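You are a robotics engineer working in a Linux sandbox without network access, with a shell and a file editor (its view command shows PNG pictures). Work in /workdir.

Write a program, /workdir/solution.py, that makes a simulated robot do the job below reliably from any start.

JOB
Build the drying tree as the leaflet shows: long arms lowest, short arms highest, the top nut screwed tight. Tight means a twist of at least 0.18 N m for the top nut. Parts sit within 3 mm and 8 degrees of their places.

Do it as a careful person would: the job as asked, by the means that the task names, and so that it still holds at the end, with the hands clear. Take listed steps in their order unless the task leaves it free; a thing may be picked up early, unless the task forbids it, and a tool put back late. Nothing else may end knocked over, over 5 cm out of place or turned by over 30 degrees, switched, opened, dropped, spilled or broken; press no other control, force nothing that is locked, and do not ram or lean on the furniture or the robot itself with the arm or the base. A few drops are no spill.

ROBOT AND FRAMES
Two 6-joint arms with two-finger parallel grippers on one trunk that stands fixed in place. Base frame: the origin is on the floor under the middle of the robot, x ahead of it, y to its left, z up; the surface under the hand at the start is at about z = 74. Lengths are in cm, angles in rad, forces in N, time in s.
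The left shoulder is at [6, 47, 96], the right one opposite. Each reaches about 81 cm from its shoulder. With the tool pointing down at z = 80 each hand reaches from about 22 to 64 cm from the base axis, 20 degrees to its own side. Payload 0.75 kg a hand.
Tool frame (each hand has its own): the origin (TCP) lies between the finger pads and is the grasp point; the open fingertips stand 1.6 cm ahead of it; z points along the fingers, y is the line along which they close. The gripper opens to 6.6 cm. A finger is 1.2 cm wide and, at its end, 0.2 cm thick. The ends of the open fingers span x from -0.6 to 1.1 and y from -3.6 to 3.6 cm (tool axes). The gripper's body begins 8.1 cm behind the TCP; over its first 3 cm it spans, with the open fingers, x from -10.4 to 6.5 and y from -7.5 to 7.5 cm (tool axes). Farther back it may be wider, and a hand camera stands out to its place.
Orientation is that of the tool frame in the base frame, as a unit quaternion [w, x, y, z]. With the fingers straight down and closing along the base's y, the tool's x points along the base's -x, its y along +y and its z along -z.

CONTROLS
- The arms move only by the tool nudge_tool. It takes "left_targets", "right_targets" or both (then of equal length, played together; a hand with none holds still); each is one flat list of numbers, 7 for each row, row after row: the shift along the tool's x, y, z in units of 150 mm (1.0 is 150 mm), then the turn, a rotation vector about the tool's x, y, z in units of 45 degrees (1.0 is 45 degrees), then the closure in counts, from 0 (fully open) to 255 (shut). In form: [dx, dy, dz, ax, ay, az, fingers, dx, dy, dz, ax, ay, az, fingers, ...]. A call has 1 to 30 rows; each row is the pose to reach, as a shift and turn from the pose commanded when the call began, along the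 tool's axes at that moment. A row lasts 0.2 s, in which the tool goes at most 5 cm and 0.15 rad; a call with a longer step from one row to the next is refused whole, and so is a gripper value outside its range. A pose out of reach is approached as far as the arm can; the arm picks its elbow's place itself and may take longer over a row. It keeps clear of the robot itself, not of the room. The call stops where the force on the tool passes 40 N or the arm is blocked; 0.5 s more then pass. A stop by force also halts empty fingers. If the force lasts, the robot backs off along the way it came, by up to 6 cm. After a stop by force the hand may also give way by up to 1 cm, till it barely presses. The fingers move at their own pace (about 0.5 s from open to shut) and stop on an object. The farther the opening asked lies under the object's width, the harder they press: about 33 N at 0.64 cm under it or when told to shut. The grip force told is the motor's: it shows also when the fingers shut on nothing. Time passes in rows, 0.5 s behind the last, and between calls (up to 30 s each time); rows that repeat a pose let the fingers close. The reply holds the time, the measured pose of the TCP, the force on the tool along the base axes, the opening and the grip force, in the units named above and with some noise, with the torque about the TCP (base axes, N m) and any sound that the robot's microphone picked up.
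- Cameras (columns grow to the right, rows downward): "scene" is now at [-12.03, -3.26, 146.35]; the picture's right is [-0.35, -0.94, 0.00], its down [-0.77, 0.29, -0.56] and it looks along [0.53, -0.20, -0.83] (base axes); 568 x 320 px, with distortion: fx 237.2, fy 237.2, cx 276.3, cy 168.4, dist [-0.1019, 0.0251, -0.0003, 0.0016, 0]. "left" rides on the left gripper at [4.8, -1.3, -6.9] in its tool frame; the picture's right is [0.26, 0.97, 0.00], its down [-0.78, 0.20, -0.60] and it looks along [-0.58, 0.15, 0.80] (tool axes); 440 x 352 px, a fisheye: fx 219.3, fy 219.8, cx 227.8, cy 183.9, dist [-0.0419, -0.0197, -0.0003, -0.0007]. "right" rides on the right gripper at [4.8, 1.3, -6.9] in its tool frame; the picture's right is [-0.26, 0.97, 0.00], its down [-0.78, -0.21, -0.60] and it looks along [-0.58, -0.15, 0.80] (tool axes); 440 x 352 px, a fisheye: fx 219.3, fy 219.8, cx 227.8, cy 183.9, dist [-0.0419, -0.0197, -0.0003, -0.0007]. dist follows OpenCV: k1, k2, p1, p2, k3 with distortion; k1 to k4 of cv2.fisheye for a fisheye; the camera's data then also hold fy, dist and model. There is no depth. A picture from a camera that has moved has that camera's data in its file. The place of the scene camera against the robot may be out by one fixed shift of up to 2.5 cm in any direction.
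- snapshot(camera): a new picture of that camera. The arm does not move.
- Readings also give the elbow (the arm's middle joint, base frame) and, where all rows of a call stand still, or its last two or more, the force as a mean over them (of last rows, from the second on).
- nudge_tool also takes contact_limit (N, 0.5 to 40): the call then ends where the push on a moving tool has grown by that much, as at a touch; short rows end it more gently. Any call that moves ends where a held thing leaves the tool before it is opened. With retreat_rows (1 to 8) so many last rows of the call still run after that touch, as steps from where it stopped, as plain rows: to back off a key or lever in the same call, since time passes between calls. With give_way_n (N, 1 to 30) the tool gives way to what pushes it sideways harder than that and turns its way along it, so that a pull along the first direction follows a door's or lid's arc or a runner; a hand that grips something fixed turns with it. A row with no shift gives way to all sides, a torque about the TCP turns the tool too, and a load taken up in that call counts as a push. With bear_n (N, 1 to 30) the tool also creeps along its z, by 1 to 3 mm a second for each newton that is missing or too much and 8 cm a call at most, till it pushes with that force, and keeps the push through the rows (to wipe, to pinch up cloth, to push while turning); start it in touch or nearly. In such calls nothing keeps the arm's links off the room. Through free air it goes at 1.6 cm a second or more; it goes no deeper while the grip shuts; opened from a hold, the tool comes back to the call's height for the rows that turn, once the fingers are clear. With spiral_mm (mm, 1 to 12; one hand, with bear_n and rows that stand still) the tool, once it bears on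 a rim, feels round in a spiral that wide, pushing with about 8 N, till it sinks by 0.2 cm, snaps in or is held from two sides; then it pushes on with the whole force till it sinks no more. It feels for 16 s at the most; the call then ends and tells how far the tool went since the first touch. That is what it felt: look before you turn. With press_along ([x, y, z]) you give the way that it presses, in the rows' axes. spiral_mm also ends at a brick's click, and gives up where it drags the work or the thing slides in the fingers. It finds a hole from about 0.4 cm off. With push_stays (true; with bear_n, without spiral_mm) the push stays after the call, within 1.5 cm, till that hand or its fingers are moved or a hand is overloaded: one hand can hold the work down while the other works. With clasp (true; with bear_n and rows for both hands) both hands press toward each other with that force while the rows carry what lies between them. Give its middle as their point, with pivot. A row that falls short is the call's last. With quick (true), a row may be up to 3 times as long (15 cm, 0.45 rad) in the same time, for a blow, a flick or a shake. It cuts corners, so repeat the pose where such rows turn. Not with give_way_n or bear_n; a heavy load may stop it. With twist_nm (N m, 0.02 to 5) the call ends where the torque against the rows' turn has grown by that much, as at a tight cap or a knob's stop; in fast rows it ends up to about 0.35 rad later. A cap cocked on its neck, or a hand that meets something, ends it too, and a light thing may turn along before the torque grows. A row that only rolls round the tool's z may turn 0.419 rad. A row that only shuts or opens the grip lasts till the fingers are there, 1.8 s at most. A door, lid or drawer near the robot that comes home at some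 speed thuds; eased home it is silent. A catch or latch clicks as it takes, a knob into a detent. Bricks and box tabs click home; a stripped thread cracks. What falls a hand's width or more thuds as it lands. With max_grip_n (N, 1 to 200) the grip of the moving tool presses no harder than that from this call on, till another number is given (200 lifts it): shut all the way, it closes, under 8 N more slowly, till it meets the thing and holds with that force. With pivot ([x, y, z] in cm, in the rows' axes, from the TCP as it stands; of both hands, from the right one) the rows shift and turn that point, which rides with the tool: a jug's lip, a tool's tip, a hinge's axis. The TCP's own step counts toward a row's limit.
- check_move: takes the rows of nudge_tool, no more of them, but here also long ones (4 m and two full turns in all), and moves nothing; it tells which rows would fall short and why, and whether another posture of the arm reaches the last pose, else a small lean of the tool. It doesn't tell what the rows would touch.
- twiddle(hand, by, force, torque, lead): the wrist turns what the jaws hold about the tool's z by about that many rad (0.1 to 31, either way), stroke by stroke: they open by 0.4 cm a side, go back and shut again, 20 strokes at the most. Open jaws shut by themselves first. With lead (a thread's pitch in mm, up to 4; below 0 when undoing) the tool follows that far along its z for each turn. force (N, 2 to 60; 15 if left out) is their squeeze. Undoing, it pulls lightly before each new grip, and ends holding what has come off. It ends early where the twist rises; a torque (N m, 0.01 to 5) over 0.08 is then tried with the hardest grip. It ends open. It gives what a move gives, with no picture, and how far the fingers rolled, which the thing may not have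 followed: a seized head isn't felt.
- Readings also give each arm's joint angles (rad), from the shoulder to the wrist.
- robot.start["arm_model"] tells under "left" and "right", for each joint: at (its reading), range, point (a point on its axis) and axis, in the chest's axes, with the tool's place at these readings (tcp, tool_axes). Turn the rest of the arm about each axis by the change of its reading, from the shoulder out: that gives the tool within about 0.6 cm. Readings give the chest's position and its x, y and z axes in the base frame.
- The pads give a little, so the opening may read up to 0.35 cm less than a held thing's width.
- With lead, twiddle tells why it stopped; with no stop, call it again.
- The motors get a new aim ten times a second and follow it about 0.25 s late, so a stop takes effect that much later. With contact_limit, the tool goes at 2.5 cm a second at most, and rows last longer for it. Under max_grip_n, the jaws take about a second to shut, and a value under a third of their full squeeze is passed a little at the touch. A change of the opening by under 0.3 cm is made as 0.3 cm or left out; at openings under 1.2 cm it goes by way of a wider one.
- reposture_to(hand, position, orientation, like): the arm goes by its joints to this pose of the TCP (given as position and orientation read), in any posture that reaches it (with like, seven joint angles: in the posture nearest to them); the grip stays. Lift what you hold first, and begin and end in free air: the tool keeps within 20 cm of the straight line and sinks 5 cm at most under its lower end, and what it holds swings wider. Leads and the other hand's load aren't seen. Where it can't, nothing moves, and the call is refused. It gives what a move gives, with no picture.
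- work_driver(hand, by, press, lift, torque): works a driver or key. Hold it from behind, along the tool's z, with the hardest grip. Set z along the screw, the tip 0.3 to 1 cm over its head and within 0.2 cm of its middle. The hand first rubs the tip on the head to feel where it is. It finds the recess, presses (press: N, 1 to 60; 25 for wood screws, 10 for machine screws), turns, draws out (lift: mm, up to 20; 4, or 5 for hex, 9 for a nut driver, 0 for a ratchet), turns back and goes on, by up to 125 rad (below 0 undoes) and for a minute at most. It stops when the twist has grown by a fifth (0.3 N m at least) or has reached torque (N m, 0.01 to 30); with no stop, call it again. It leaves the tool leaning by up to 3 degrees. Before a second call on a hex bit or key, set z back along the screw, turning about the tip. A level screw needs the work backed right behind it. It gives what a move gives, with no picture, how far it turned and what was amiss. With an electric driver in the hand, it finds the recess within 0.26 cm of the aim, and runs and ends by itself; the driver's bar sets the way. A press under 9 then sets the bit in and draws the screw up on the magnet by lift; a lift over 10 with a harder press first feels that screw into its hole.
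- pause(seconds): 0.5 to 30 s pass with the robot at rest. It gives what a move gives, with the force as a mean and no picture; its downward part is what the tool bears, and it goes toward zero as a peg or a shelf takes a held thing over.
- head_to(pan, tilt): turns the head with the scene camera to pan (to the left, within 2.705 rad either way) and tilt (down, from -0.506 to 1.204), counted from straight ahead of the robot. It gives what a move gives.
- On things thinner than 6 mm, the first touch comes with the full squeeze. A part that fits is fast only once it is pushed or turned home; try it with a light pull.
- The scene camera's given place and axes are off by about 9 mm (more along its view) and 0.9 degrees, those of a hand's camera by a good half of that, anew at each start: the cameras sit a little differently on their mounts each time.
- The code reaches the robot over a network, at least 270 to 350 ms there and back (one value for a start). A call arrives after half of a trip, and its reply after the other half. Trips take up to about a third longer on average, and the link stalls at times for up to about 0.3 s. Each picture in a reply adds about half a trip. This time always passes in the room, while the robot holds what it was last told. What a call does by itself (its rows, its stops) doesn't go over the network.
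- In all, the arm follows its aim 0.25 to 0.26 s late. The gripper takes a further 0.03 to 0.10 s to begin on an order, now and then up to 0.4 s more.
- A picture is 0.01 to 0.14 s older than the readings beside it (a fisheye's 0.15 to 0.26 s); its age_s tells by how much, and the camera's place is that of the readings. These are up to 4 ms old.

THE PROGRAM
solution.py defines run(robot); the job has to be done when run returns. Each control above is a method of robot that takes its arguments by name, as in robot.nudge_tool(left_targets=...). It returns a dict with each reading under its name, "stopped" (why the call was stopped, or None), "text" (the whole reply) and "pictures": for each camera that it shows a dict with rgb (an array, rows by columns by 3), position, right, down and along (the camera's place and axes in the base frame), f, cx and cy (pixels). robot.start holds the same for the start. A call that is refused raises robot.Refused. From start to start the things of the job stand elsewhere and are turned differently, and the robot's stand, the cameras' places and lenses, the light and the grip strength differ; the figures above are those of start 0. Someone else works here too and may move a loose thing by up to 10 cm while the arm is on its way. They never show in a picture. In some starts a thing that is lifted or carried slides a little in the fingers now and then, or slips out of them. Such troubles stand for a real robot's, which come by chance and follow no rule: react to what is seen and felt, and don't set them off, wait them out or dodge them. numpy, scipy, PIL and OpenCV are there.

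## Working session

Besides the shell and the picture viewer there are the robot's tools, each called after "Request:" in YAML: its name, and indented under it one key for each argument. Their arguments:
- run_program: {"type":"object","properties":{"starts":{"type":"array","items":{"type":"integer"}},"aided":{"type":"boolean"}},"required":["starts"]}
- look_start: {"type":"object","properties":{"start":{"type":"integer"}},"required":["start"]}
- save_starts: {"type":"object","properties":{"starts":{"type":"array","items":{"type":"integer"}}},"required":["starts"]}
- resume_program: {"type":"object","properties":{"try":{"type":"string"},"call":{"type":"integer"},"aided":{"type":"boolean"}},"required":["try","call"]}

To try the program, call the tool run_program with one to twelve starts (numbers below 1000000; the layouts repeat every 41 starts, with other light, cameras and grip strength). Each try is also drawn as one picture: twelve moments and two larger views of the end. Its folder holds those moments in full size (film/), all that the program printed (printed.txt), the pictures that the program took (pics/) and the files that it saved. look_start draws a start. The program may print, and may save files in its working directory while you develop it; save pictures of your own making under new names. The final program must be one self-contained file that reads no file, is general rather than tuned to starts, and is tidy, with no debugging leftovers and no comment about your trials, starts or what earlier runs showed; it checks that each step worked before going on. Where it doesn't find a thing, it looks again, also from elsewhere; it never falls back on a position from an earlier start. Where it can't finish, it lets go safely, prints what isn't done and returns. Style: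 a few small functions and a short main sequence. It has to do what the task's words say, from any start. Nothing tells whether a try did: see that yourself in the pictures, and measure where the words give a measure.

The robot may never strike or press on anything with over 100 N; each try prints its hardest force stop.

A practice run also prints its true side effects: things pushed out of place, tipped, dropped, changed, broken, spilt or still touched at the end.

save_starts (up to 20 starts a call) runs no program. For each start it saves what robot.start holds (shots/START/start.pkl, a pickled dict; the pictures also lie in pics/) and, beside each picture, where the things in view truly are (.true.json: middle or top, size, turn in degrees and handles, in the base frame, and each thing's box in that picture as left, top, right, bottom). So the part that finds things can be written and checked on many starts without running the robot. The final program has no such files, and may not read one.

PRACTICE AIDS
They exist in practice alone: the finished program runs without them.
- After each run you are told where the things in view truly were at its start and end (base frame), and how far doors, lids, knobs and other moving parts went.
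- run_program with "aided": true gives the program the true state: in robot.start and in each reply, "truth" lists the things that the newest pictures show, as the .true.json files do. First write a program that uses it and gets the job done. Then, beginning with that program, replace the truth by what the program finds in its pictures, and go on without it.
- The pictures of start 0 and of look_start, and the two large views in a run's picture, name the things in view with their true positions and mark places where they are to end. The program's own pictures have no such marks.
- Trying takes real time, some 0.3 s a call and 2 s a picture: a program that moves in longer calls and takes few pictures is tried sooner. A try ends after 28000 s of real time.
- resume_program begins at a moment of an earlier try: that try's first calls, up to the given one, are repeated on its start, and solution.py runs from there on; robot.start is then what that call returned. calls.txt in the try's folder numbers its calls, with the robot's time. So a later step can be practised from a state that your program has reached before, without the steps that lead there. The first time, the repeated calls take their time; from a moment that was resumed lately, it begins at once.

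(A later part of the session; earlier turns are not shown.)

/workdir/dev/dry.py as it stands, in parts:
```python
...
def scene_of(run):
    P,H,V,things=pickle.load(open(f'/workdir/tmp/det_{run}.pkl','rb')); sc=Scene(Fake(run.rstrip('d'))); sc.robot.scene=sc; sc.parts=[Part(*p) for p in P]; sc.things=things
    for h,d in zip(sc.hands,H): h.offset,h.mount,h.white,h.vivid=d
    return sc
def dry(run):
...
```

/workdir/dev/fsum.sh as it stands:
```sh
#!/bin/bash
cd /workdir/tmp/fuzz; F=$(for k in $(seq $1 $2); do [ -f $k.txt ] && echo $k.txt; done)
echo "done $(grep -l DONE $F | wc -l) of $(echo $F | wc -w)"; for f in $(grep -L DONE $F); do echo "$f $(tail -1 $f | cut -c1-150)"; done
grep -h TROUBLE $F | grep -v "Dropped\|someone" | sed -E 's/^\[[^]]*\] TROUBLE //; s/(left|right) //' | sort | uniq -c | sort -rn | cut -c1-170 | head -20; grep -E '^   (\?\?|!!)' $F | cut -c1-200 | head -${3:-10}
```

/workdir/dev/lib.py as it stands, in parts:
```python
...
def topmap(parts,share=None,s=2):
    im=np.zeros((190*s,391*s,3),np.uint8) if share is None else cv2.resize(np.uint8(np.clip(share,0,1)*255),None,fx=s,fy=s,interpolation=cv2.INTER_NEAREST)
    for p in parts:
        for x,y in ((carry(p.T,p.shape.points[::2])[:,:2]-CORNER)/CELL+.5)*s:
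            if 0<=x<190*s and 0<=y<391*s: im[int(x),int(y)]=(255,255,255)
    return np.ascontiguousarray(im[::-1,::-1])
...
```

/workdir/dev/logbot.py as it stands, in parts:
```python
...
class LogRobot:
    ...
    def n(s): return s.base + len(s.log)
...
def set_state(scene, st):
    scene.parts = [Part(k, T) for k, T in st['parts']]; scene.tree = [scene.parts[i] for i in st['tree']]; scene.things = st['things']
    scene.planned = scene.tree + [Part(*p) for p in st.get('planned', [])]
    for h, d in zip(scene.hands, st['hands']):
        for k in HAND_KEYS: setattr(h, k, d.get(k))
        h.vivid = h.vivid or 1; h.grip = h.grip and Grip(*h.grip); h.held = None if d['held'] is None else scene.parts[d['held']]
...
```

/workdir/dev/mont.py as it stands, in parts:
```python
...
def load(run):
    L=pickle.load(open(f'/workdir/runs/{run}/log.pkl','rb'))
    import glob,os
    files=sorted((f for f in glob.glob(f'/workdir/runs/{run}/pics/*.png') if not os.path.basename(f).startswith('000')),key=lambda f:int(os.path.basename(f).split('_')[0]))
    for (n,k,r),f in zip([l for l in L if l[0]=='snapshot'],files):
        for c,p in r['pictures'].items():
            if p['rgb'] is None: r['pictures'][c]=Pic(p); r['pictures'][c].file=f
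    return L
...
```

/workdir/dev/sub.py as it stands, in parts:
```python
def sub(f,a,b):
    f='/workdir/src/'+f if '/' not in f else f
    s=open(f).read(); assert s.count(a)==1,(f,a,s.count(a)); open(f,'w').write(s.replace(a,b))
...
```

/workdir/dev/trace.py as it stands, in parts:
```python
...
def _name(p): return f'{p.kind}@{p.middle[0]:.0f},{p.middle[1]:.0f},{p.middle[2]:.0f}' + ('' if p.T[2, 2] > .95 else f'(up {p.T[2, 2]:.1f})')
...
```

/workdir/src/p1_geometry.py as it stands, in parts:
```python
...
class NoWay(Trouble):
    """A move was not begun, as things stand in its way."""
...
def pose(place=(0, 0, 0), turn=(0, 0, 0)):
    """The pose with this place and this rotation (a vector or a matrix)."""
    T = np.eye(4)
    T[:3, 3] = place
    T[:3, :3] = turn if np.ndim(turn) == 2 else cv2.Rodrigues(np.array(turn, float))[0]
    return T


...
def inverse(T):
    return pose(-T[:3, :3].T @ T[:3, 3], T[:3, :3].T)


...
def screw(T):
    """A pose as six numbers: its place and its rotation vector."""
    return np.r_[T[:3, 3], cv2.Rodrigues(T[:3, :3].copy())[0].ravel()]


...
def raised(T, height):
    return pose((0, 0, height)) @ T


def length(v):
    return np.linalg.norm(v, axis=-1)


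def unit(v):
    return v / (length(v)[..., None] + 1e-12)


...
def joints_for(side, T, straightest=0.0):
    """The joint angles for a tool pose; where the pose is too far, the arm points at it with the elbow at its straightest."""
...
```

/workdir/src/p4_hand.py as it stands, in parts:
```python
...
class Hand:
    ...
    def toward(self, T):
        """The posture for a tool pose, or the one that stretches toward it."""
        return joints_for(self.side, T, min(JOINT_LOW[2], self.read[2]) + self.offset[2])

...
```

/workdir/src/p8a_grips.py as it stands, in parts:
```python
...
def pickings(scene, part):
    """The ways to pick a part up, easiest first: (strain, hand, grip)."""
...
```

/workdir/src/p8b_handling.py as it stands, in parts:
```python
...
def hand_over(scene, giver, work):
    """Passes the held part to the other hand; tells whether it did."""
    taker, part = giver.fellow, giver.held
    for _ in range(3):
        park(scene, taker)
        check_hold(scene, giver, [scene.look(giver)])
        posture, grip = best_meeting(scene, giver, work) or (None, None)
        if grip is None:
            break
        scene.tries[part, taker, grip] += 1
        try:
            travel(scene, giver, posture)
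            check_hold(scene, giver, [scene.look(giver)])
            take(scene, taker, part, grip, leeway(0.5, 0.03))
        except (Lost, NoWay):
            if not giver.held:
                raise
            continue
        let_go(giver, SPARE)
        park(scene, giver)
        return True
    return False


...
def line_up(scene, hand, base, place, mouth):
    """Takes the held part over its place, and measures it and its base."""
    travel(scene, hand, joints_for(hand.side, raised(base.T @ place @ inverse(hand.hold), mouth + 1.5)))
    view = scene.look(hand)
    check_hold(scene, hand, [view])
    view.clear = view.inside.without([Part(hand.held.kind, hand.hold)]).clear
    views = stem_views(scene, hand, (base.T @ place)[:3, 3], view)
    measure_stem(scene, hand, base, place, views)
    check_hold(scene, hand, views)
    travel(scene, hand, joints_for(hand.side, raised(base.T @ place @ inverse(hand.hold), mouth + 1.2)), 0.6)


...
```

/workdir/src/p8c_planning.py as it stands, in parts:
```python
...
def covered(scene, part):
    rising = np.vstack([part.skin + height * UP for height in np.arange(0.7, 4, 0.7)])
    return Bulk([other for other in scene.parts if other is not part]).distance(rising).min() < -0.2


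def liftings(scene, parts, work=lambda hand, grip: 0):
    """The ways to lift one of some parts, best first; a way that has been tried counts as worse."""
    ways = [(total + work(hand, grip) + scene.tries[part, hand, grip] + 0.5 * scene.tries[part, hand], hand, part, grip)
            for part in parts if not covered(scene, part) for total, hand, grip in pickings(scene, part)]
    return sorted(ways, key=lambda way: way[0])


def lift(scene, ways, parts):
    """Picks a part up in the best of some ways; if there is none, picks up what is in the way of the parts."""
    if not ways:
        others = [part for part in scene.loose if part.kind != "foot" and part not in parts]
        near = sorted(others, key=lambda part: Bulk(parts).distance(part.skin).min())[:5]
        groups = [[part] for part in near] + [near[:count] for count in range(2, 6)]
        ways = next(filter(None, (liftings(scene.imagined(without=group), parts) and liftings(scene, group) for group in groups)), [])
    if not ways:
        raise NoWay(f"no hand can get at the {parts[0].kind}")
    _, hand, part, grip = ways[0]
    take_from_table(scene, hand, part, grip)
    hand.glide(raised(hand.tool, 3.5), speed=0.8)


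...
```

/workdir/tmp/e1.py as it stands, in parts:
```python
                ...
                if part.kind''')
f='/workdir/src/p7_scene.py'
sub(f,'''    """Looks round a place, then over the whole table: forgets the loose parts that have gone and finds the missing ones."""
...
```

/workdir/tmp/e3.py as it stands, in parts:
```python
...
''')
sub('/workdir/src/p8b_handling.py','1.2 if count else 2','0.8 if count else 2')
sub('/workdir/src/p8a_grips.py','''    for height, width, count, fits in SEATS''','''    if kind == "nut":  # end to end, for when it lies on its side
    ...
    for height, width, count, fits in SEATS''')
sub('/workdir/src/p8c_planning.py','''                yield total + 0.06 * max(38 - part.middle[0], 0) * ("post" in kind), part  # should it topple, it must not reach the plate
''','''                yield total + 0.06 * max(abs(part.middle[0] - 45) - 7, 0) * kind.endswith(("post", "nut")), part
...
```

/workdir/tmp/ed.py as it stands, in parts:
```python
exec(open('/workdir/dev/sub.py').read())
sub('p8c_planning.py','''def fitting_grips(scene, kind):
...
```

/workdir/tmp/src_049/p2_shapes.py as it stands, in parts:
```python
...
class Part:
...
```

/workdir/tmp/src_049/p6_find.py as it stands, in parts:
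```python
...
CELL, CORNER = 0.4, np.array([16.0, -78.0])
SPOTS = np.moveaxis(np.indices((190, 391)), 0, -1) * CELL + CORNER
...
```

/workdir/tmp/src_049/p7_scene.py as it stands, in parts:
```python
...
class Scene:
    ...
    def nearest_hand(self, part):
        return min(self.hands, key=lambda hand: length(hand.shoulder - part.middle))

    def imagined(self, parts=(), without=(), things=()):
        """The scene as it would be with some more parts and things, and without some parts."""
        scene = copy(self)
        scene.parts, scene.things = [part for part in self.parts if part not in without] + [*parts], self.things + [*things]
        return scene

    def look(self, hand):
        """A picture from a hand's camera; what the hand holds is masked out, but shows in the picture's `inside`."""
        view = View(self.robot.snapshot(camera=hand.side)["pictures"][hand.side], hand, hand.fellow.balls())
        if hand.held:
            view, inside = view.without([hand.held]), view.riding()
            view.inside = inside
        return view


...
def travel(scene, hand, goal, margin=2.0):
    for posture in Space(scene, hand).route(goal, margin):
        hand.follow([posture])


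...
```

```bash
cd /workdir && cat src/p6_find.py; sed -n 1,135p src/p1_geometry.py
```

```text
# ------------------------------------------------------------------ finding the parts on the table

CELL, CORNER = 0.4, np.array([16.0, -78.0])
SPOTS = np.moveaxis(np.indices((190, 391)), 0, -1) * CELL + CORNER


def cell_of(points):
    """The indices of the spots that are nearest to some points."""
    return tuple(np.clip(((points[..., :2] - CORNER) / CELL).round().astype(int), 0, np.array(SPOTS.shape[:2]) - 1).T)


def votes(views, known, heights, test, sight=42, doubt=0.4):
    """For each spot at each height, the share of the pictures within sight in which it passes a test; less where they are few."""
    yes, asked = np.zeros((2, len(heights), *SPOTS.shape[:2]))
    for view in views:
        mask, near = view.without(known).clear * (view.colours["black"] < 127), length(SPOTS - view.eye[:2]) < sight
        for k, height in enumerate(heights):
            spots = layer(TABLE + height, SPOTS[near])
            pixels = view.project(spots)
            weight = pick_out(mask, pixels) * np.minimum(1, (30 / length(spots - view.eye)) ** 2)
            seen, passed = weight > 0, np.zeros(len(spots))
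            passed[seen] = test(view, spots[seen], pixels[seen])
            yes[k][near] += weight * passed
            asked[k][near] += weight
    return yes / (asked + doubt)


def coloured(*colours):
    return lambda view, spots, pixels: sum(view.shows(colour, pixels) for colour in colours)


def flanked(way, view, spots, pixels):
    """The test for the axis of a post that points some way: it is grey, with an edge on either side."""
    side = view.project(spots + 1.3 * unit(np.cross(way, spots - view.eye))) - pixels
    step = [length(pick_out(view.rgb, pixels + out + 1.7 * unit(out)) - pick_out(view.rgb, pixels + out - 1.7 * unit(out)))
            for out in (side, -side)]
    return np.sqrt(ramp(step[0], 3, 14) * ramp(step[1], 3, 14)) * view.shows("metal", pixels)


def peaks(share, size, least):
    smooth = ndimage.gaussian_filter(share, size / CELL)
    top = (smooth == ndimage.maximum_filter(smooth, int(3 / CELL))) & (smooth > least)
    return SPOTS[top][np.argsort(-smooth[top])]


def bars(share, heights):
    """The straight runs, longest first, in a volume of votes: their two ends."""
    level, *cell = np.nonzero(share > 0.62)
    points, chance = np.c_[SPOTS[tuple(cell)], TABLE + heights[level]], np.random.default_rng(0)

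    def run(start, way):
        along = (points - start) @ way
        near = np.flatnonzero(length(points - start - along[:, None] * way) < 0.6)
        near = near[np.argsort(along[near])]
        return max(np.split(near, np.flatnonzero(np.diff(along[near]) > 1.0) + 1), key=len)

    while len(points) > 30:
        pairs = points[chance.integers(len(points), size=(1500, 2))]
        pairs = pairs[abs(length(pairs[:, 1] - pairs[:, 0]) - 10) < 6][:150]
        best = max((run(a, unit(b - a)) for a, b in pairs), key=len, default=[])
        if len(best) < 30:
            return
        for _ in range(2):
            middle = points[best].mean(0)
            way = np.linalg.svd(points[best] - middle, full_matrices=False)[2][0]
            best = run(middle, way)
        along = (points - middle) @ way
        first, last = along[best].min(), along[best].max()
        yield middle + first * way, middle + last * way
        points = points[length(points - middle - along.clip(first, last)[:, None] * way) > 1.1]


def best_views(place, views, count):
    seen = [view for view in views if pick_out(view.clear, view.project(place + UP * [[0], [1], [-1]])).any()]
    return sorted(seen, key=lambda view: length(view.eye - place))[:count]


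@cache
def core_of(kind):
    """Points along the middle of an arm's bar, peg and tip."""
    long = SHAPES[kind].high[0, 0]
    return np.array([(x, 0, 0.6) for x in np.arange(-0.3, long - 0.2, 0.3)] + [(0, 0, -z) for z in np.arange(0.3, 1.6, 0.15)]
                    + [(long - 0.46, 0, z) for z in (1.45, 1.6, 1.75)])


def filled(arms, views):
    """For each arm, how much of its core is wood in the pictures; seeing the table there, or being under it, counts against it."""
    cores = [carry(arm.T, core_of(arm.kind)) for arm in arms]
    points = np.vstack(cores)
    wood, table = np.zeros((2, len(points)))
    for view in views:
        pixels = view.project(points)
        weight = pick_out(view.clear, pixels) * np.minimum(1, (30 / length(points - view.eye)) ** 2)
        wood += weight * view.shows("wood", pixels)
        table += weight * (view.shows("pale", pixels) + view.shows("dark", pixels) - view.shows("black", pixels)).clip(0, 1)
    score = ((wood - 3 * table) / (wood + table + 0.5)).clip(-1.5) - 2 * ramp(points[:, 2], TABLE, TABLE - 0.5)
    return np.add.reduceat(score, np.cumsum([0, *map(len, cores[:-1])]))


def arms_along(middle, way, views):
    """The likeliest ways in which an arm lies along a line."""
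    side, found = unit(np.cross(UP, way)), []
    for kind, flip, roll in itertools.product(ARMS, (0, np.pi), np.arange(8) * np.pi / 4):
        T = pose(middle, np.c_[way, side, np.cross(way, side)]) @ spin(2, flip) @ spin(0, roll)
        arms = [Part(kind, T @ pose((slide - SHAPES[kind].middle[0], 0, -0.6))) for slide in np.arange(-11, 12) * 0.3]
        if arms[11].skin[:, 2].min() > TABLE - 0.9:
            found.append(max(zip(filled(arms, views), arms), key=lambda pair: pair[0]))
    return [arm for _, arm in sorted(found, key=lambda pair: -pair[0])]


def apart(part, others):
    return Bulk(others).distance(carry(part.T, part.shape.inner)).min() > -0.1


def likeliest(guesses, views, known, reaches=(6, 3)):
    """Fits each guess; gives the one that the pictures bear out best."""
    def merit(guess, reaches, view_leeway):
        its_views = [copy(view) for view in views]
        fit([guess], its_views, [resting_leeway(guess)], view_leeway, known, reaches)
        good, seen, _ = support(guess, its_views, known)
        wood = filled([guess], its_views)[0] if "arm" in guess.kind else 0
        guess.share = good / max(seen, 150) * ("arm" not in guess.kind or wood > 0.72 * len(core_of(guess.kind)))
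        return good - 0.45 * seen + 25 * wood - 100 * (guess.T[2, 2] < -0.8 and wood > 0)  # an arm looks much the same upside down

    views = best_views(guesses[0].middle, views, 8)
    guesses = sorted(guesses, key=lambda guess: -merit(guess, reaches, []))[:3]
    return max(guesses, key=lambda guess: merit(guess, (3, 2, 1.5), [VIEW_LEEWAY / 3] * len(views)))


def shaken(part, views, known):
    """Fits a part that is only half borne out anew, from random jolts: it may lean on something, or its shine may mislead."""
    chance = np.random.default_rng(0)
    for least in (0.2, 0.3, 0.35):
        if least < part.share < 0.62:
            jolts = chance.normal(0, (0.7, 0.7, 0.3, 0.15, 0.15, 0.15), (40, 6))
            jolts[0] = jolts[::2, 2:5] = 0
            part = likeliest([Part(part.kind, nudged(part.T, part.middle, jolt)) for jolt in jolts], views, known, (4, 2))
    return part


def blobs(shape, views, known, free):
    """The spots on a free part of the table at which the pictures show a shape's colour."""
    return peaks(free * votes(views, known, [shape.high[0, -1] / 2], coloured(shape.colour))[0], 0.55 * shape.high[0, 0], 0.35)[:8]


def upright(kinds, views, known, free):
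    """For each spot at which a part of these kinds, all of one colour, may stand: some guesses."""
    shape = SHAPES[kinds[0]]
    if "post" in kinds[0]:
        seeds = peaks(free * votes(views, known, (1.5, 4, 6.5), partial(flanked, UP)).mean(0), 0.2, 0.3)[:14]
    else:
        seeds = blobs(shape, views, known, free)
    for seed in seeds:
        yield [Part(kind, pose((*seed, TABLE), yaw * UP)) for kind in kinds for yaw in np.arange(max(shape.turns, 1)) * np.pi / 8]


def toppled(kinds, views, known, free):
    """For each spot at which a part of these kinds, all of one colour, may have come to lie: some guesses."""
    yaws, slides = np.arange(12) * np.pi / 12, (-2.4, -1.2, 0, 1.2, 2.4) if "post" in kinds[0] else (-1, 0, 1)
    if "post" in kinds[0]:
        ways = [spin(2, yaw)[:3, 0] for yaw in yaws]
        shares = [votes(views, known, [1.3], partial(flanked, way))[0] for way in ways]
        shares = np.mean([[ndimage.shift(share, far * way[:2] / CELL, order=1) for far in range(-3, 4)]
                          for share, way in zip(shares, ways)], axis=1)
        seeds = [(seed, yaws[shares[(..., *cell_of(seed))].argmax()] + np.array([0, np.pi]))
                 for seed in peaks(free * shares.max(0), 0.2, 0.3)[:10]]
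    else:
        seeds = [(seed, 2 * yaws) for seed in blobs(SHAPES[kinds[0]], views, known, free)]
    for seed, its_yaws in seeds:
        lying = [(kind, pose((slide - carry(rest, SHAPES[kind].inner[0])[0], 0, 0)) @ rest @ spin(2, roll))
                 for kind in kinds for rest in rests(kind)[1:] for slide in slides for roll in (0, np.pi / 4)[:1 + SHAPES[kind].turns]]
        yield [Part(kind, pose((*seed, 0), yaw * UP) @ T) for kind, T in lying for yaw in its_yaws]


def round_parts(guesses, views, known, shakes=0):
    """The parts that the pictures bear out, one at the most from each list of guesses, the surest first."""
    def ranked(parts):
        return sorted((part for part in parts if part.middle[0] > 21.5 and apart(part, known)), key=lambda part: -part.share)

    parts, found = ranked(likeliest(some, views, known) for some in guesses if some), []
    for part in ranked([shaken(part, views, known) for part in parts[:shakes]] + parts[shakes:]):
        if part.share > 0.52 and apart(part, found):
            found.append(part)
    return found


def lying_arms(views, known):
    """The arms along the runs of wood in the pictures; an arm's ends are sought anew till its bar stays where it is."""
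    heights = np.arange(0.3, 5.4, 0.5)
    for first, last in bars(votes(views, known, heights, coloured("wood")), heights):
        near = [copy(view) for view in best_views((first + last) / 2, views, 9)]
        for arm in arms_along((first + last) / 2, unit(last - first), near)[:1]:
            fit([arm], near, [leeway(0.5, 0.1)], [VIEW_LEEWAY / 3] * len(near), known, (7, 4, 2.5))
            for count in (5, 3, 3, 3):
                before, guesses = arm, arms_along(carry(arm.T, (arm.shape.middle[0], 0, 0.6)), arm.T[:3, 0], near)[:count]
                sure = guesses and (arm := likeliest(guesses, views, known)).share > 0.45 and apart(arm, known)
                if not sure or arm.kind == before.kind and abs(arm.skin - before.skin).max() < 0.25:
                    break
            if sure:
                yield arm


def missing(parts):
    return Counter(ORDER) - Counter(part.kind for part in parts)


def find_parts(views, known, free=True, groups=("foot", "dish", "hub", "nut", "post", "arm", "arm"), stances=(upright,), shakes=0):
    """Adds to the known parts those of the missing ones that the pictures show."""
    for group in groups:
        if kinds := [kind for kind in missing(known) if group in kind]:
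            guesses = (some for stance in stances for some in stance(kinds, views, known, free))
            for part in lying_arms(views, known) if group == "arm" else round_parts(guesses, views, known, shakes):
                if part.kind in missing(known):
                    known.append(part)
                if not set(kinds) & set(missing(known)):
                    break


def obstacles(views, parts):
    """The racks, and the tall things at the back of the table, each as its top and a map of the distance to it."""
    def patches(share, size, region):
        return ndimage.binary_opening((ndimage.gaussian_filter(share, size / 20) > 0.58) & region, np.ones((size, size)))

    x, y = np.moveaxis(SPOTS, -1, 0)
    rails = patches(votes(views, parts, [1.4], coloured("rack"))[0], 2, (20 < x) & (x < 60) & (abs(y) < 70))
    (groups, count), racks = ndimage.label(ndimage.binary_dilation(rails, np.ones((27, 7)))), np.zeros(x.shape, np.uint8)
    for group in range(1, count + 1):
        cv2.fillConvexPoly(racks, cv2.convexHull(np.argwhere(rails & (groups == group))[:, ::-1]), 1)
    foreign, mesh = (votes(views, parts, [0], coloured(colour), 62, 0.05)[0] for colour in ("foreign", "mesh"))
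    large = patches(np.maximum(foreign, 0.7 * mesh + 0.4 * foreign), 23, (x > 58) & (ndimage.gaussian_filter(mesh, 4) > 0.3)) | (x > 84)
    groups, count = ndimage.label(patches(foreign, 9, (x > 64) & ~large))
    small = [group for group in range(1, count + 1)  # a patch of sunlight is wide and smooth
             if mesh[groups == group].mean() > 0.18 + (groups == group).sum() / 25000]
    return [(TABLE + top, CELL * ndimage.distance_transform_edt(cells == 0))
            for top, cells in ((2.0, racks), (30, large | np.isin(groups, small)))]


def unexplained(views, known):
    """Spots at and near which the pictures show wood or green plastic that is no known part."""
    share = ndimage.maximum_filter(votes(views, known, (0.8, 2.4), coloured("wood", "green")).max(0), int(4 / CELL))
    spots = SPOTS[::5, ::5][share[::5, ::5] > 0.6]
    return layer(TABLE + 2, spots[(20 < spots[:, 0]) & (abs(spots[:, 1]) < 74)])
"""Builds the drying tree: foot, dish, three storeys (post, hub, four arms) and the top nut.

Lengths are in cm and angles in rad. A pose is a 4x4 matrix in the base frame. Every part is found
by fitting its edges in the hand cameras' pictures; every move is checked against all known parts.
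"""
import itertools
from collections import Counter
from contextlib import suppress
from copy import copy
from functools import cache, cached_property, partial

import cv2
import numpy as np
from scipy import ndimage
from scipy.linalg import block_diag
from scipy.optimize import least_squares
from scipy.spatial.distance import cdist

TABLE = 74.0


class Trouble(Exception):
    """A step did not work."""


class NoWay(Trouble):
    """A move was not begun, as things stand in its way."""


class Lost(Trouble):
    """A part is not where it was thought to be."""

    def __init__(self, part, why):
        super().__init__(f"the {part.kind} {why}")
        self.part = part


class Dropped(Lost):
    """A part has left the jaws."""


# ------------------------------------------------------------------ poses and the arms' geometry

def pose(place=(0, 0, 0), turn=(0, 0, 0)):
    """The pose with this place and this rotation (a vector or a matrix)."""
    T = np.eye(4)
    T[:3, 3] = place
    T[:3, :3] = turn if np.ndim(turn) == 2 else cv2.Rodrigues(np.array(turn, float))[0]
    return T


def spin(axis, angle):
    """A turn about the x (0), y (1) or z (2) axis."""
    T, i, j = np.eye(4), (axis + 1) % 3, (axis + 2) % 3
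    T[i, i] = T[j, j] = np.cos(angle)
    T[j, i] = np.sin(angle)
    T[i, j] = -T[j, i]
    return T


def inverse(T):
    return pose(-T[:3, :3].T @ T[:3, 3], T[:3, :3].T)


def carry(T, points):
    return np.asarray(points, float) @ T[:3, :3].T + T[:3, 3]


def screw(T):
    """A pose as six numbers: its place and its rotation vector."""
    return np.r_[T[:3, 3], cv2.Rodrigues(T[:3, :3].copy())[0].ravel()]


def unscrew(x):
    return pose(x[:3], x[3:6])


def gap(A, B):
    """The shift and the turn, along the base axes, that lead from pose A to pose B."""
    return screw(pose(B[:3, 3] - A[:3, 3], B[:3, :3] @ A[:3, :3].T))


def raised(T, height):
    return pose((0, 0, height)) @ T


def length(v):
    return np.linalg.norm(v, axis=-1)


def unit(v):
    return v / (length(v)[..., None] + 1e-12)


DOWN = spin(1, np.pi)
MIRROR = {"right": np.eye(4), "left": np.diag([1.0, -1, 1, 1])}
SHOULDER, UPPER_ARM, FOREARM, HAND = pose((6, -47, 96)), pose((6, 0, 30)), pose((0, 0, 30)), pose((0, 0, 20))
JOINT_LOW = np.array([-1.6, -1.2, 0.4, -2.8, 0.3, -3.0])
JOINT_HIGH = np.array([1.7, 1.21, 2.95, 2.8, 2.15, 3.0])


def links(side, q):
    """The poses of the elbow, the wrist and the tool at the joint angles q."""
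    elbow = SHOULDER @ spin(2, q[0]) @ spin(1, q[1]) @ UPPER_ARM
    wrist = elbow @ spin(1, q[2]) @ FOREARM
    tool = wrist @ spin(2, q[3]) @ spin(1, q[4]) @ spin(2, q[5]) @ HAND
    return [MIRROR[side] @ T @ MIRROR[side] for T in (elbow, wrist, tool)]


def tool_at(side, q):
    return links(side, q)[2]


def joints_for(side, T, straightest=0.0):
    """The joint angles for a tool pose; where the pose is too far, the arm points at it with the elbow at its straightest."""
    T = MIRROR[side] @ T @ MIRROR[side]
    wrist = T[:3, 3] - HAND[2, 3] * T[:3, 2] - SHOULDER[:3, 3]
    upper, fore, crank = length(UPPER_ARM[:3, 3]), FOREARM[2, 3], np.arctan2(UPPER_ARM[0, 3], UPPER_ARM[2, 3])
    bend = max(np.arccos(np.clip((wrist @ wrist - upper ** 2 - fore ** 2) / (2 * upper * fore), -1, 1)), straightest - crank)
    waist = np.arctan2(wrist[1], wrist[0])
    lean = np.arctan2(length(wrist[:2]), wrist[2]) - np.arctan2(fore * np.sin(bend), upper + fore * np.cos(bend))
    M = (spin(2, waist) @ spin(1, lean + bend)).T @ T
    return np.array([waist, lean - crank, bend + crank, np.arctan2(M[1, 2], M[0, 2]),
                     np.arccos(np.clip(M[2, 2], -1, 1)), np.arctan2(M[2, 1], -M[2, 0])])


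def jacobian(side, q, held=np.eye(4)):
    """How a pose that rides with the tool moves with each joint (6 x 6, base axes)."""
    T = tool_at(side, q) @ held
    return np.array([gap(T, tool_at(side, q + step) @ held) for step in np.eye(6) * 1e-4]).T / 1e-4


def looking(place, heading, pitch=0.0, roll=0.0):
    """A downward tool pose whose camera faces the heading; pitch lifts its gaze."""
    return pose(place) @ spin(2, heading) @ spin(1, -pitch) @ spin(0, roll) @ DOWN
```

```bash
cd /workdir && cat > dev/fshow.py <<'EOF'
"""fshow.py SEED: top map of a failed fuzz state"""
import sys; SEED=int(sys.argv[1]); sys.argv=sys.argv[:1]
exec(open('/workdir/dev/dry.py').read())
RUNS={int(r[9:])%41:r for r in sorted(os.listdir('/workdir/runs')) if r[:3] in('038','040','046','048','049')}
sc=scene_of(RUNS[SEED%41]); set_state(sc,pickle.load(open(f'/workdir/tmp/fuzz/{SEED}.pkl','rb')))
sh=np.dstack([(sc.things[0][1]==0)*.6,(sc.things[1][1]==0)*.5,(SPOTS[...,0]<19)*.5])
cv2.imwrite('/workdir/tmp/a.png',topmap(sc.parts,sh,3))
for p in sc.loose:
    print(_name(p),screw(p.T),'pickings',len(pickings(sc,p)),'no tree',len(pickings(sc.imagined(without=sc.tree),p)),'covered',covered(sc,p))
    s2=sc.imagined(); s2.things=sc.things[1:]; print('   no racks',len(pickings(s2,p)))
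EOF
python3 dev/fshow.py 3
```

```text
nut@50,-36,76 [ 50.21 -35.53  74.05   0.    -0.    -0.08] pickings 118 no tree 141 covered False
   no racks 119
short arm@38,37,75(up 0.0) [38.34 42.65 74.6  -1.14  1.31 -1.31] pickings 0 no tree 0 covered False
   no racks 64
```

View /workdir/tmp/a.png

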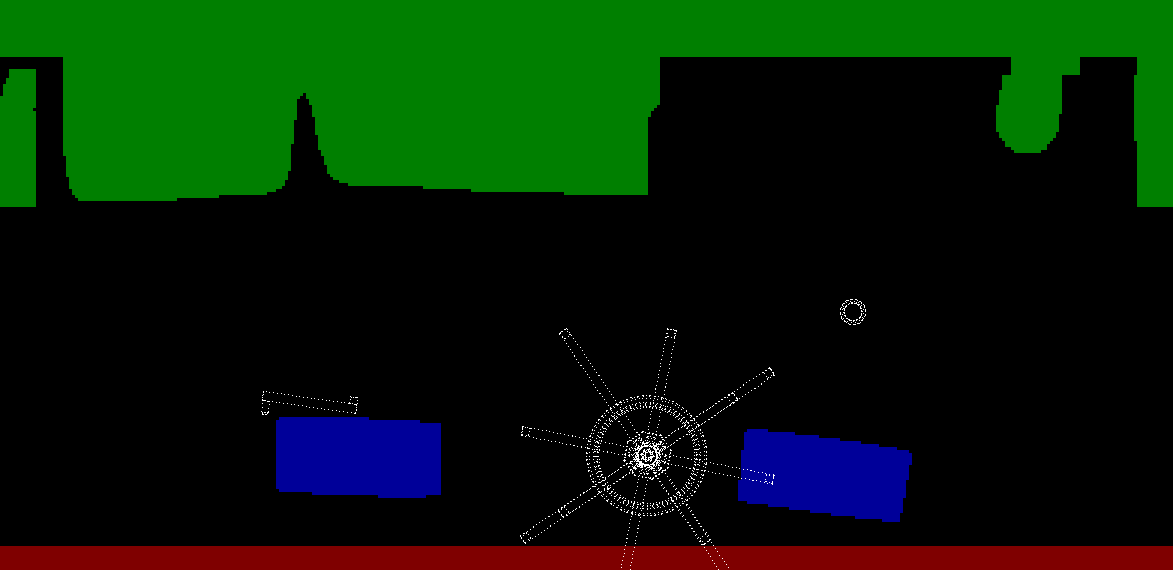

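```bash
cd /workdir && python3 - <<'EOF'
exec(open('dev/sub.py').read())
sub('p7_scene','''    def look(self, hand):''','''    def trimmed(self):
        """The scene with its racks a little smaller all round."""
        scene, (top, distance) = self.imagined(), self.things[0]
        scene.things[0] = top, CELL * ndimage.distance_transform_edt(ndimage.binary_dilation(distance > 0))
        return scene

    def look(self, hand):''')
sub('p8c_planning','''    if not ways:
        raise NoWay(f"no hand can get at the {parts[0].kind}")
''','''    for _ in range(3):
        if not ways:  # a finger tapers, so it can ease itself in beside a rack
            scene = scene.trimmed()
            ways = liftings(scene, parts)
    if not ways:
        raise NoWay(f"no hand can get at the {parts[0].kind}")
''')
sub('p8b_handling','''    travel(scene, hand, joints_for(hand.side, raised(base.T @ place @ inverse(hand.hold), mouth + 1.5)))''','''    travel(scene, hand, hand.toward(raised(base.T @ place @ inverse(hand.hold), mouth + 1.5)))''')
sub('p8b_handling','''    travel(scene, hand, joints_for(hand.side, raised(base.T @ place @ inverse(hand.hold), mouth + 1.2)), 0.6)''','''    travel(scene, hand, hand.toward(raised(base.T @ place @ inverse(hand.hold), mouth + 1.2)), 0.6)''')
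EOF
cat dev/sub.py; dev/fsum.sh 6 21
```

```text
def sub(f,a,b):
    f='/workdir/src/'+f if '/' not in f else f
    s=open(f).read(); assert s.count(a)==1,(f,a,s.count(a)); open(f,'w').write(s.replace(a,b))
def between(f,a,b,new):
    f='/workdir/src/'+f if '/' not in f else f
    s=open(f).read(); i=s.index(a); j=s.index(b,i+1) if b else len(s); open(f,'w').write(s[:i]+new+s[j:])
done 2 of 4
8.txt [519|1209s|34c]   take hub@67,-29,75 right tilt 23 w5.9 fit at [0.  0.  1.2]
9.txt [324|765s|30c]   take long arm@28,-24,76 right tilt 0 w1.2 - at [14.8  0.   0.8]
Traceback (most recent call last):
  File "<stdin>", line 2, in <module>
  File "<string>", line 3, in sub
FileNotFoundError: [Errno 2] No such file or directory: '/workdir/src/p7_scene'
```

```bash
cd /workdir && python3 - <<'EOF'
exec(open('dev/sub.py').read())
sub('p7_scene.py','''    def look(self, hand):''','''    def trimmed(self):
        """The scene with its racks a little smaller all round."""
        scene, (top, distance) = self.imagined(), self.things[0]
        scene.things[0] = top, CELL * ndimage.distance_transform_edt(ndimage.binary_dilation(distance > 0))
        return scene

    def look(self, hand):''')
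sub('p8c_planning.py','''    if not ways:
        raise NoWay(f"no hand can get at the {parts[0].kind}")
''','''    for _ in range(3):
        if not ways:  # a finger tapers, so it can ease itself in beside a rack
            scene = scene.trimmed()
            ways = liftings(scene, parts)
    if not ways:
        raise NoWay(f"no hand can get at the {parts[0].kind}")
''')
sub('p8b_handling.py','''    travel(scene, hand, joints_for(hand.side, raised(base.T @ place @ inverse(hand.hold), mouth + 1.5)))''','''    travel(scene, hand, hand.toward(raised(base.T @ place @ inverse(hand.hold), mouth + 1.5)))''')
sub('p8b_handling.py','''    travel(scene, hand, joints_for(hand.side, raised(base.T @ place @ inverse(hand.hold), mouth + 1.2)), 0.6)''','''    travel(scene, hand, hand.toward(raised(base.T @ place @ inverse(hand.hold), mouth + 1.2)), 0.6)''')
EOF
sleep 420; dev/fsum.sh 6 21
```

```text
done 8 of 13
8.txt [874|2117s|64c] FAILED at 14: NoWay no hand can get at the medium arm
10.txt [489|1217s|43c] FAILED at 8: NoWay no hand can get at the long arm
12.txt [943|2198s|101c] FAILED at 14: NoWay no hand can get at the medium arm
17.txt [699|1546s|80c]   take medium arm@32,37,77 left tilt 12 w1.2 fit at [0.5 0.  0.8]
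18.txt [426|963s|36c]   take long arm@37,13,99(up -0.6) left tilt 22 w1.2 - at [11.5 -0.   0.4]
     18 NoWay: no hand can get at the medium arm  <build add_part fetch lift>
      8 NoWay: no hand can get at the long arm  <build add_part fetch lift>
```

```bash
cd /workdir && cat >> dev/fshow.py <<'EOF'
    s2=sc; n=[]
    for k in range(4): s2=s2.trimmed(); n.append(len(pickings(s2,p)))
    print('   trimmed',n)
EOF
sed -i 's/^for p in sc.loose:/for p in [p for p in sc.loose if p.kind==ORDER[min(len(sc.tree),20)]]:/' dev/fshow.py
for k in 8 10 12; do grep -h "Dropped\|someone\|found" tmp/fuzz/$k.txt | cut -c1-120; python3 dev/fshow.py $k; cp tmp/a.png tmp/f$k.png; done; python3 -c "
import cv2,numpy as np
cv2.imwrite('tmp/a.png',np.vstack([cv2.imread(f'tmp/f{k}.png')[200:] for k in (8,10,12)]))"
```

```text
[54|109s|9c] TROUBLE Lost: the foot was moved by someone  <build place_foot drag examine find_near>
[85|196s|11c]   found foot@33,1,77
[201|470s|19c] TROUBLE Dropped: the post has slipped from the right hand  <build add_part put_on line_up travel follow f
[230|550s|20c]   found post@46,-15,80
[502|1164s|33c] TROUBLE Dropped: the hub has slipped from the right hand  <build add_part fetch lift glide shift play>
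[519|1209s|34c]   found hub@67,-29,75
[563|1305s|36c] TROUBLE Dropped: the medium arm has slipped from the right hand  <build add_part fetch lift glide shift 
[580|1349s|37c]   found medium arm@41,-28,75
medium arm@41,-28,75 [ 41.27 -20.94  75.85   0.1    0.1   -1.56] pickings 0 no tree 0 covered False
   no racks 11
   trimmed [0, 0, 0, 6]
[310|705s|24c] TROUBLE Dropped: the long arm has slipped from the left hand  <build add_part fetch lift glide shift play
[339|785s|26c]   found long arm@40,23,76(up -1.0)
long arm@40,23,76(up -1.0) [43.65 31.19 75.25  1.71 -2.58  0.04] pickings 0 no tree 0 covered True
   no racks 37
   trimmed [0, 0, 11, 29]
[54|104s|11c] TROUBLE Lost: the foot was moved by someone  <build place_foot drag examine find_near>
[85|185s|13c]   found foot@45,7,77
medium arm@55,-12,75(up -0.0) [ 57.91 -18.58  74.63   0.99   1.5    1.5 ] pickings 0 no tree 0 covered False
   no racks 0
   trimmed [0, 0, 0, 0]
```

View /workdir/tmp/a.png

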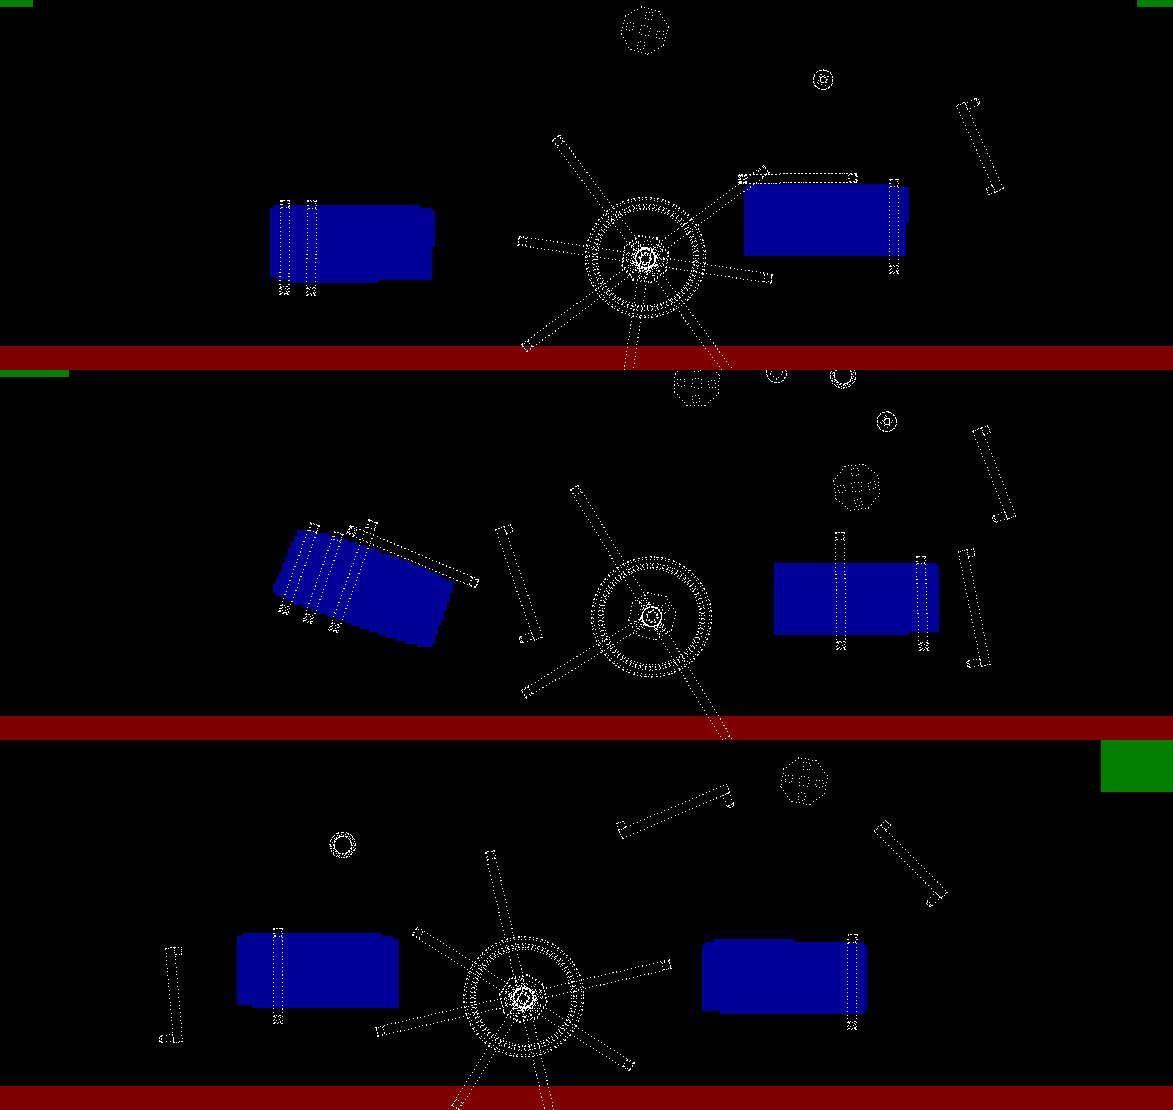

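```bash
cd /workdir && grep -n "medium" tmp/fuzz/12.txt | head -30 | cut -c1-200
```

```text
27:[284|629s|42c]   take medium arm@31,22,75(up 0.0) left tilt 1 w1.2 - at [3.  0.2 0.6]
28:[310|678s|47c]   put medium arm@52,20,75(up 0.0)
52:[603|1332s|68c] 11 medium arm
53:[603|1332s|69c]   take medium arm@35,38,77 left tilt 12 w1.2 fit at [0.5 0.  0.8]
55:[636|1409s|70c] 12 medium arm
56:[639|1421s|70c]   take medium arm@29,-40,75(up 0.0) right tilt 12 w1.2 - at [11.8  0.2  0.6]
57:[658|1454s|73c]   take medium arm@56,7,92(up 0.7) left tilt 35 w1.2 fit at [0.5 0.  0.9]
60:[696|1548s|74c] 13 medium arm
61:[696|1548s|74c]   take medium arm@52,20,75(up 0.0) left tilt 0 w1.2 - at [3.  0.2 0.6]
62:[719|1590s|76c]   take medium arm@43,-16,98(up -0.9) right tilt 26 w1.2 - at [11.8 -0.   0.4]
64:[743|1643s|78c]   take medium arm@49,11,106(up 0.6) left tilt 31 w1.2 fit at [0.5 0.  0.8]
67:[779|1728s|80c] 14 medium arm
68:[779|1728s|80c] TROUBLE NoWay: no hand can get at the medium arm  <build add_part fetch lift>
69:[800|1790s|82c] 14 medium arm
70:[800|1790s|82c] TROUBLE NoWay: no hand can get at the medium arm  <build add_part fetch lift>
71:[818|1843s|84c] 14 medium arm
72:[818|1843s|84c] TROUBLE NoWay: no hand can get at the medium arm  <build add_part fetch lift>
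73:[835|1888s|87c] 14 medium arm
74:[835|1888s|87c] TROUBLE NoWay: no hand can get at the medium arm  <build add_part fetch lift>
75:[853|1941s|89c] 14 medium arm
76:[853|1941s|89c] TROUBLE NoWay: no hand can get at the medium arm  <build add_part fetch lift>
77:[871|1992s|91c] 14 medium arm
78:[871|1992s|91c] TROUBLE NoWay: no hand can get at the medium arm  <build add_part fetch lift>
79:[889|2045s|93c] 14 medium arm
80:[889|2045s|94c] TROUBLE NoWay: no hand can get at the medium arm  <build add_part fetch lift>
81:[907|2096s|96c] 14 medium arm
82:[907|2096s|96c] TROUBLE NoWay: no hand can get at the medium arm  <build add_part fetch lift>
83:[925|2145s|98c] 14 medium arm
84:[925|2145s|98c] TROUBLE NoWay: no hand can get at the medium arm  <build add_part fetch lift>
85:[943|2198s|100c] 14 medium arm
```

```bash
cd /workdir && cat > dev/margin.py <<'EOF'
"""how far each part may be shifted away from the nearest shoulder before no hand can pick it (others ignored)"""
import sys; sys.argv=sys.argv[:1]
exec(open('/workdir/dev/dry.py').read())
RUNS={int(r[9:])%41:r for r in sorted(os.listdir('/workdir/runs')) if r[:3] in('038','040','046','048','049')}
for k in range(41):
    sc=scene_of(RUNS[k]); bare=sc.imagined(without=sc.parts); out=[]
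    for p in sc.parts:
        h=sc.nearest_hand(p); d=(p.middle-h.shoulder)*[1,1,0]
        if length(d)<50: continue
        m=next((s for s in (0,.3,.6,1,1.5,2,3) if not pickings(bare,Part(p.kind,pose(unit(d)*s)@p.T))),None)
        if m is not None: out.append(f'{_name(p)} far {length(d):.1f} fails at {m}')
    if out: print(k,'; '.join(out),flush=True)
EOF
python3 dev/margin.py; dev/fsum.sh 13 21
```

```text
1 hub@62,4,75 far 70.5 fails at 3; hub@76,-33,75 far 71.0 fails at 3
12 medium arm@55,-12,75(up -0.0) far 60.3 fails at 0.3
23 dish@58,2,75 far 69.0 fails at 2
27 hub@60,2,75 far 70.1 fails at 3; nut@73,-39,76 far 67.7 fails at 3
38 hub@74,-28,75 far 70.2 fails at 3
39 hub@63,6,75 far 70.5 fails at 3
40 hub@63,-5,75 far 71.3 fails at 3
done 8 of 9
20.txt [595|1475s|54c] FAILED at 8: NoWay no hand can get at the long arm
      8 NoWay: no hand can get at the long arm  <build add_part fetch lift>
```

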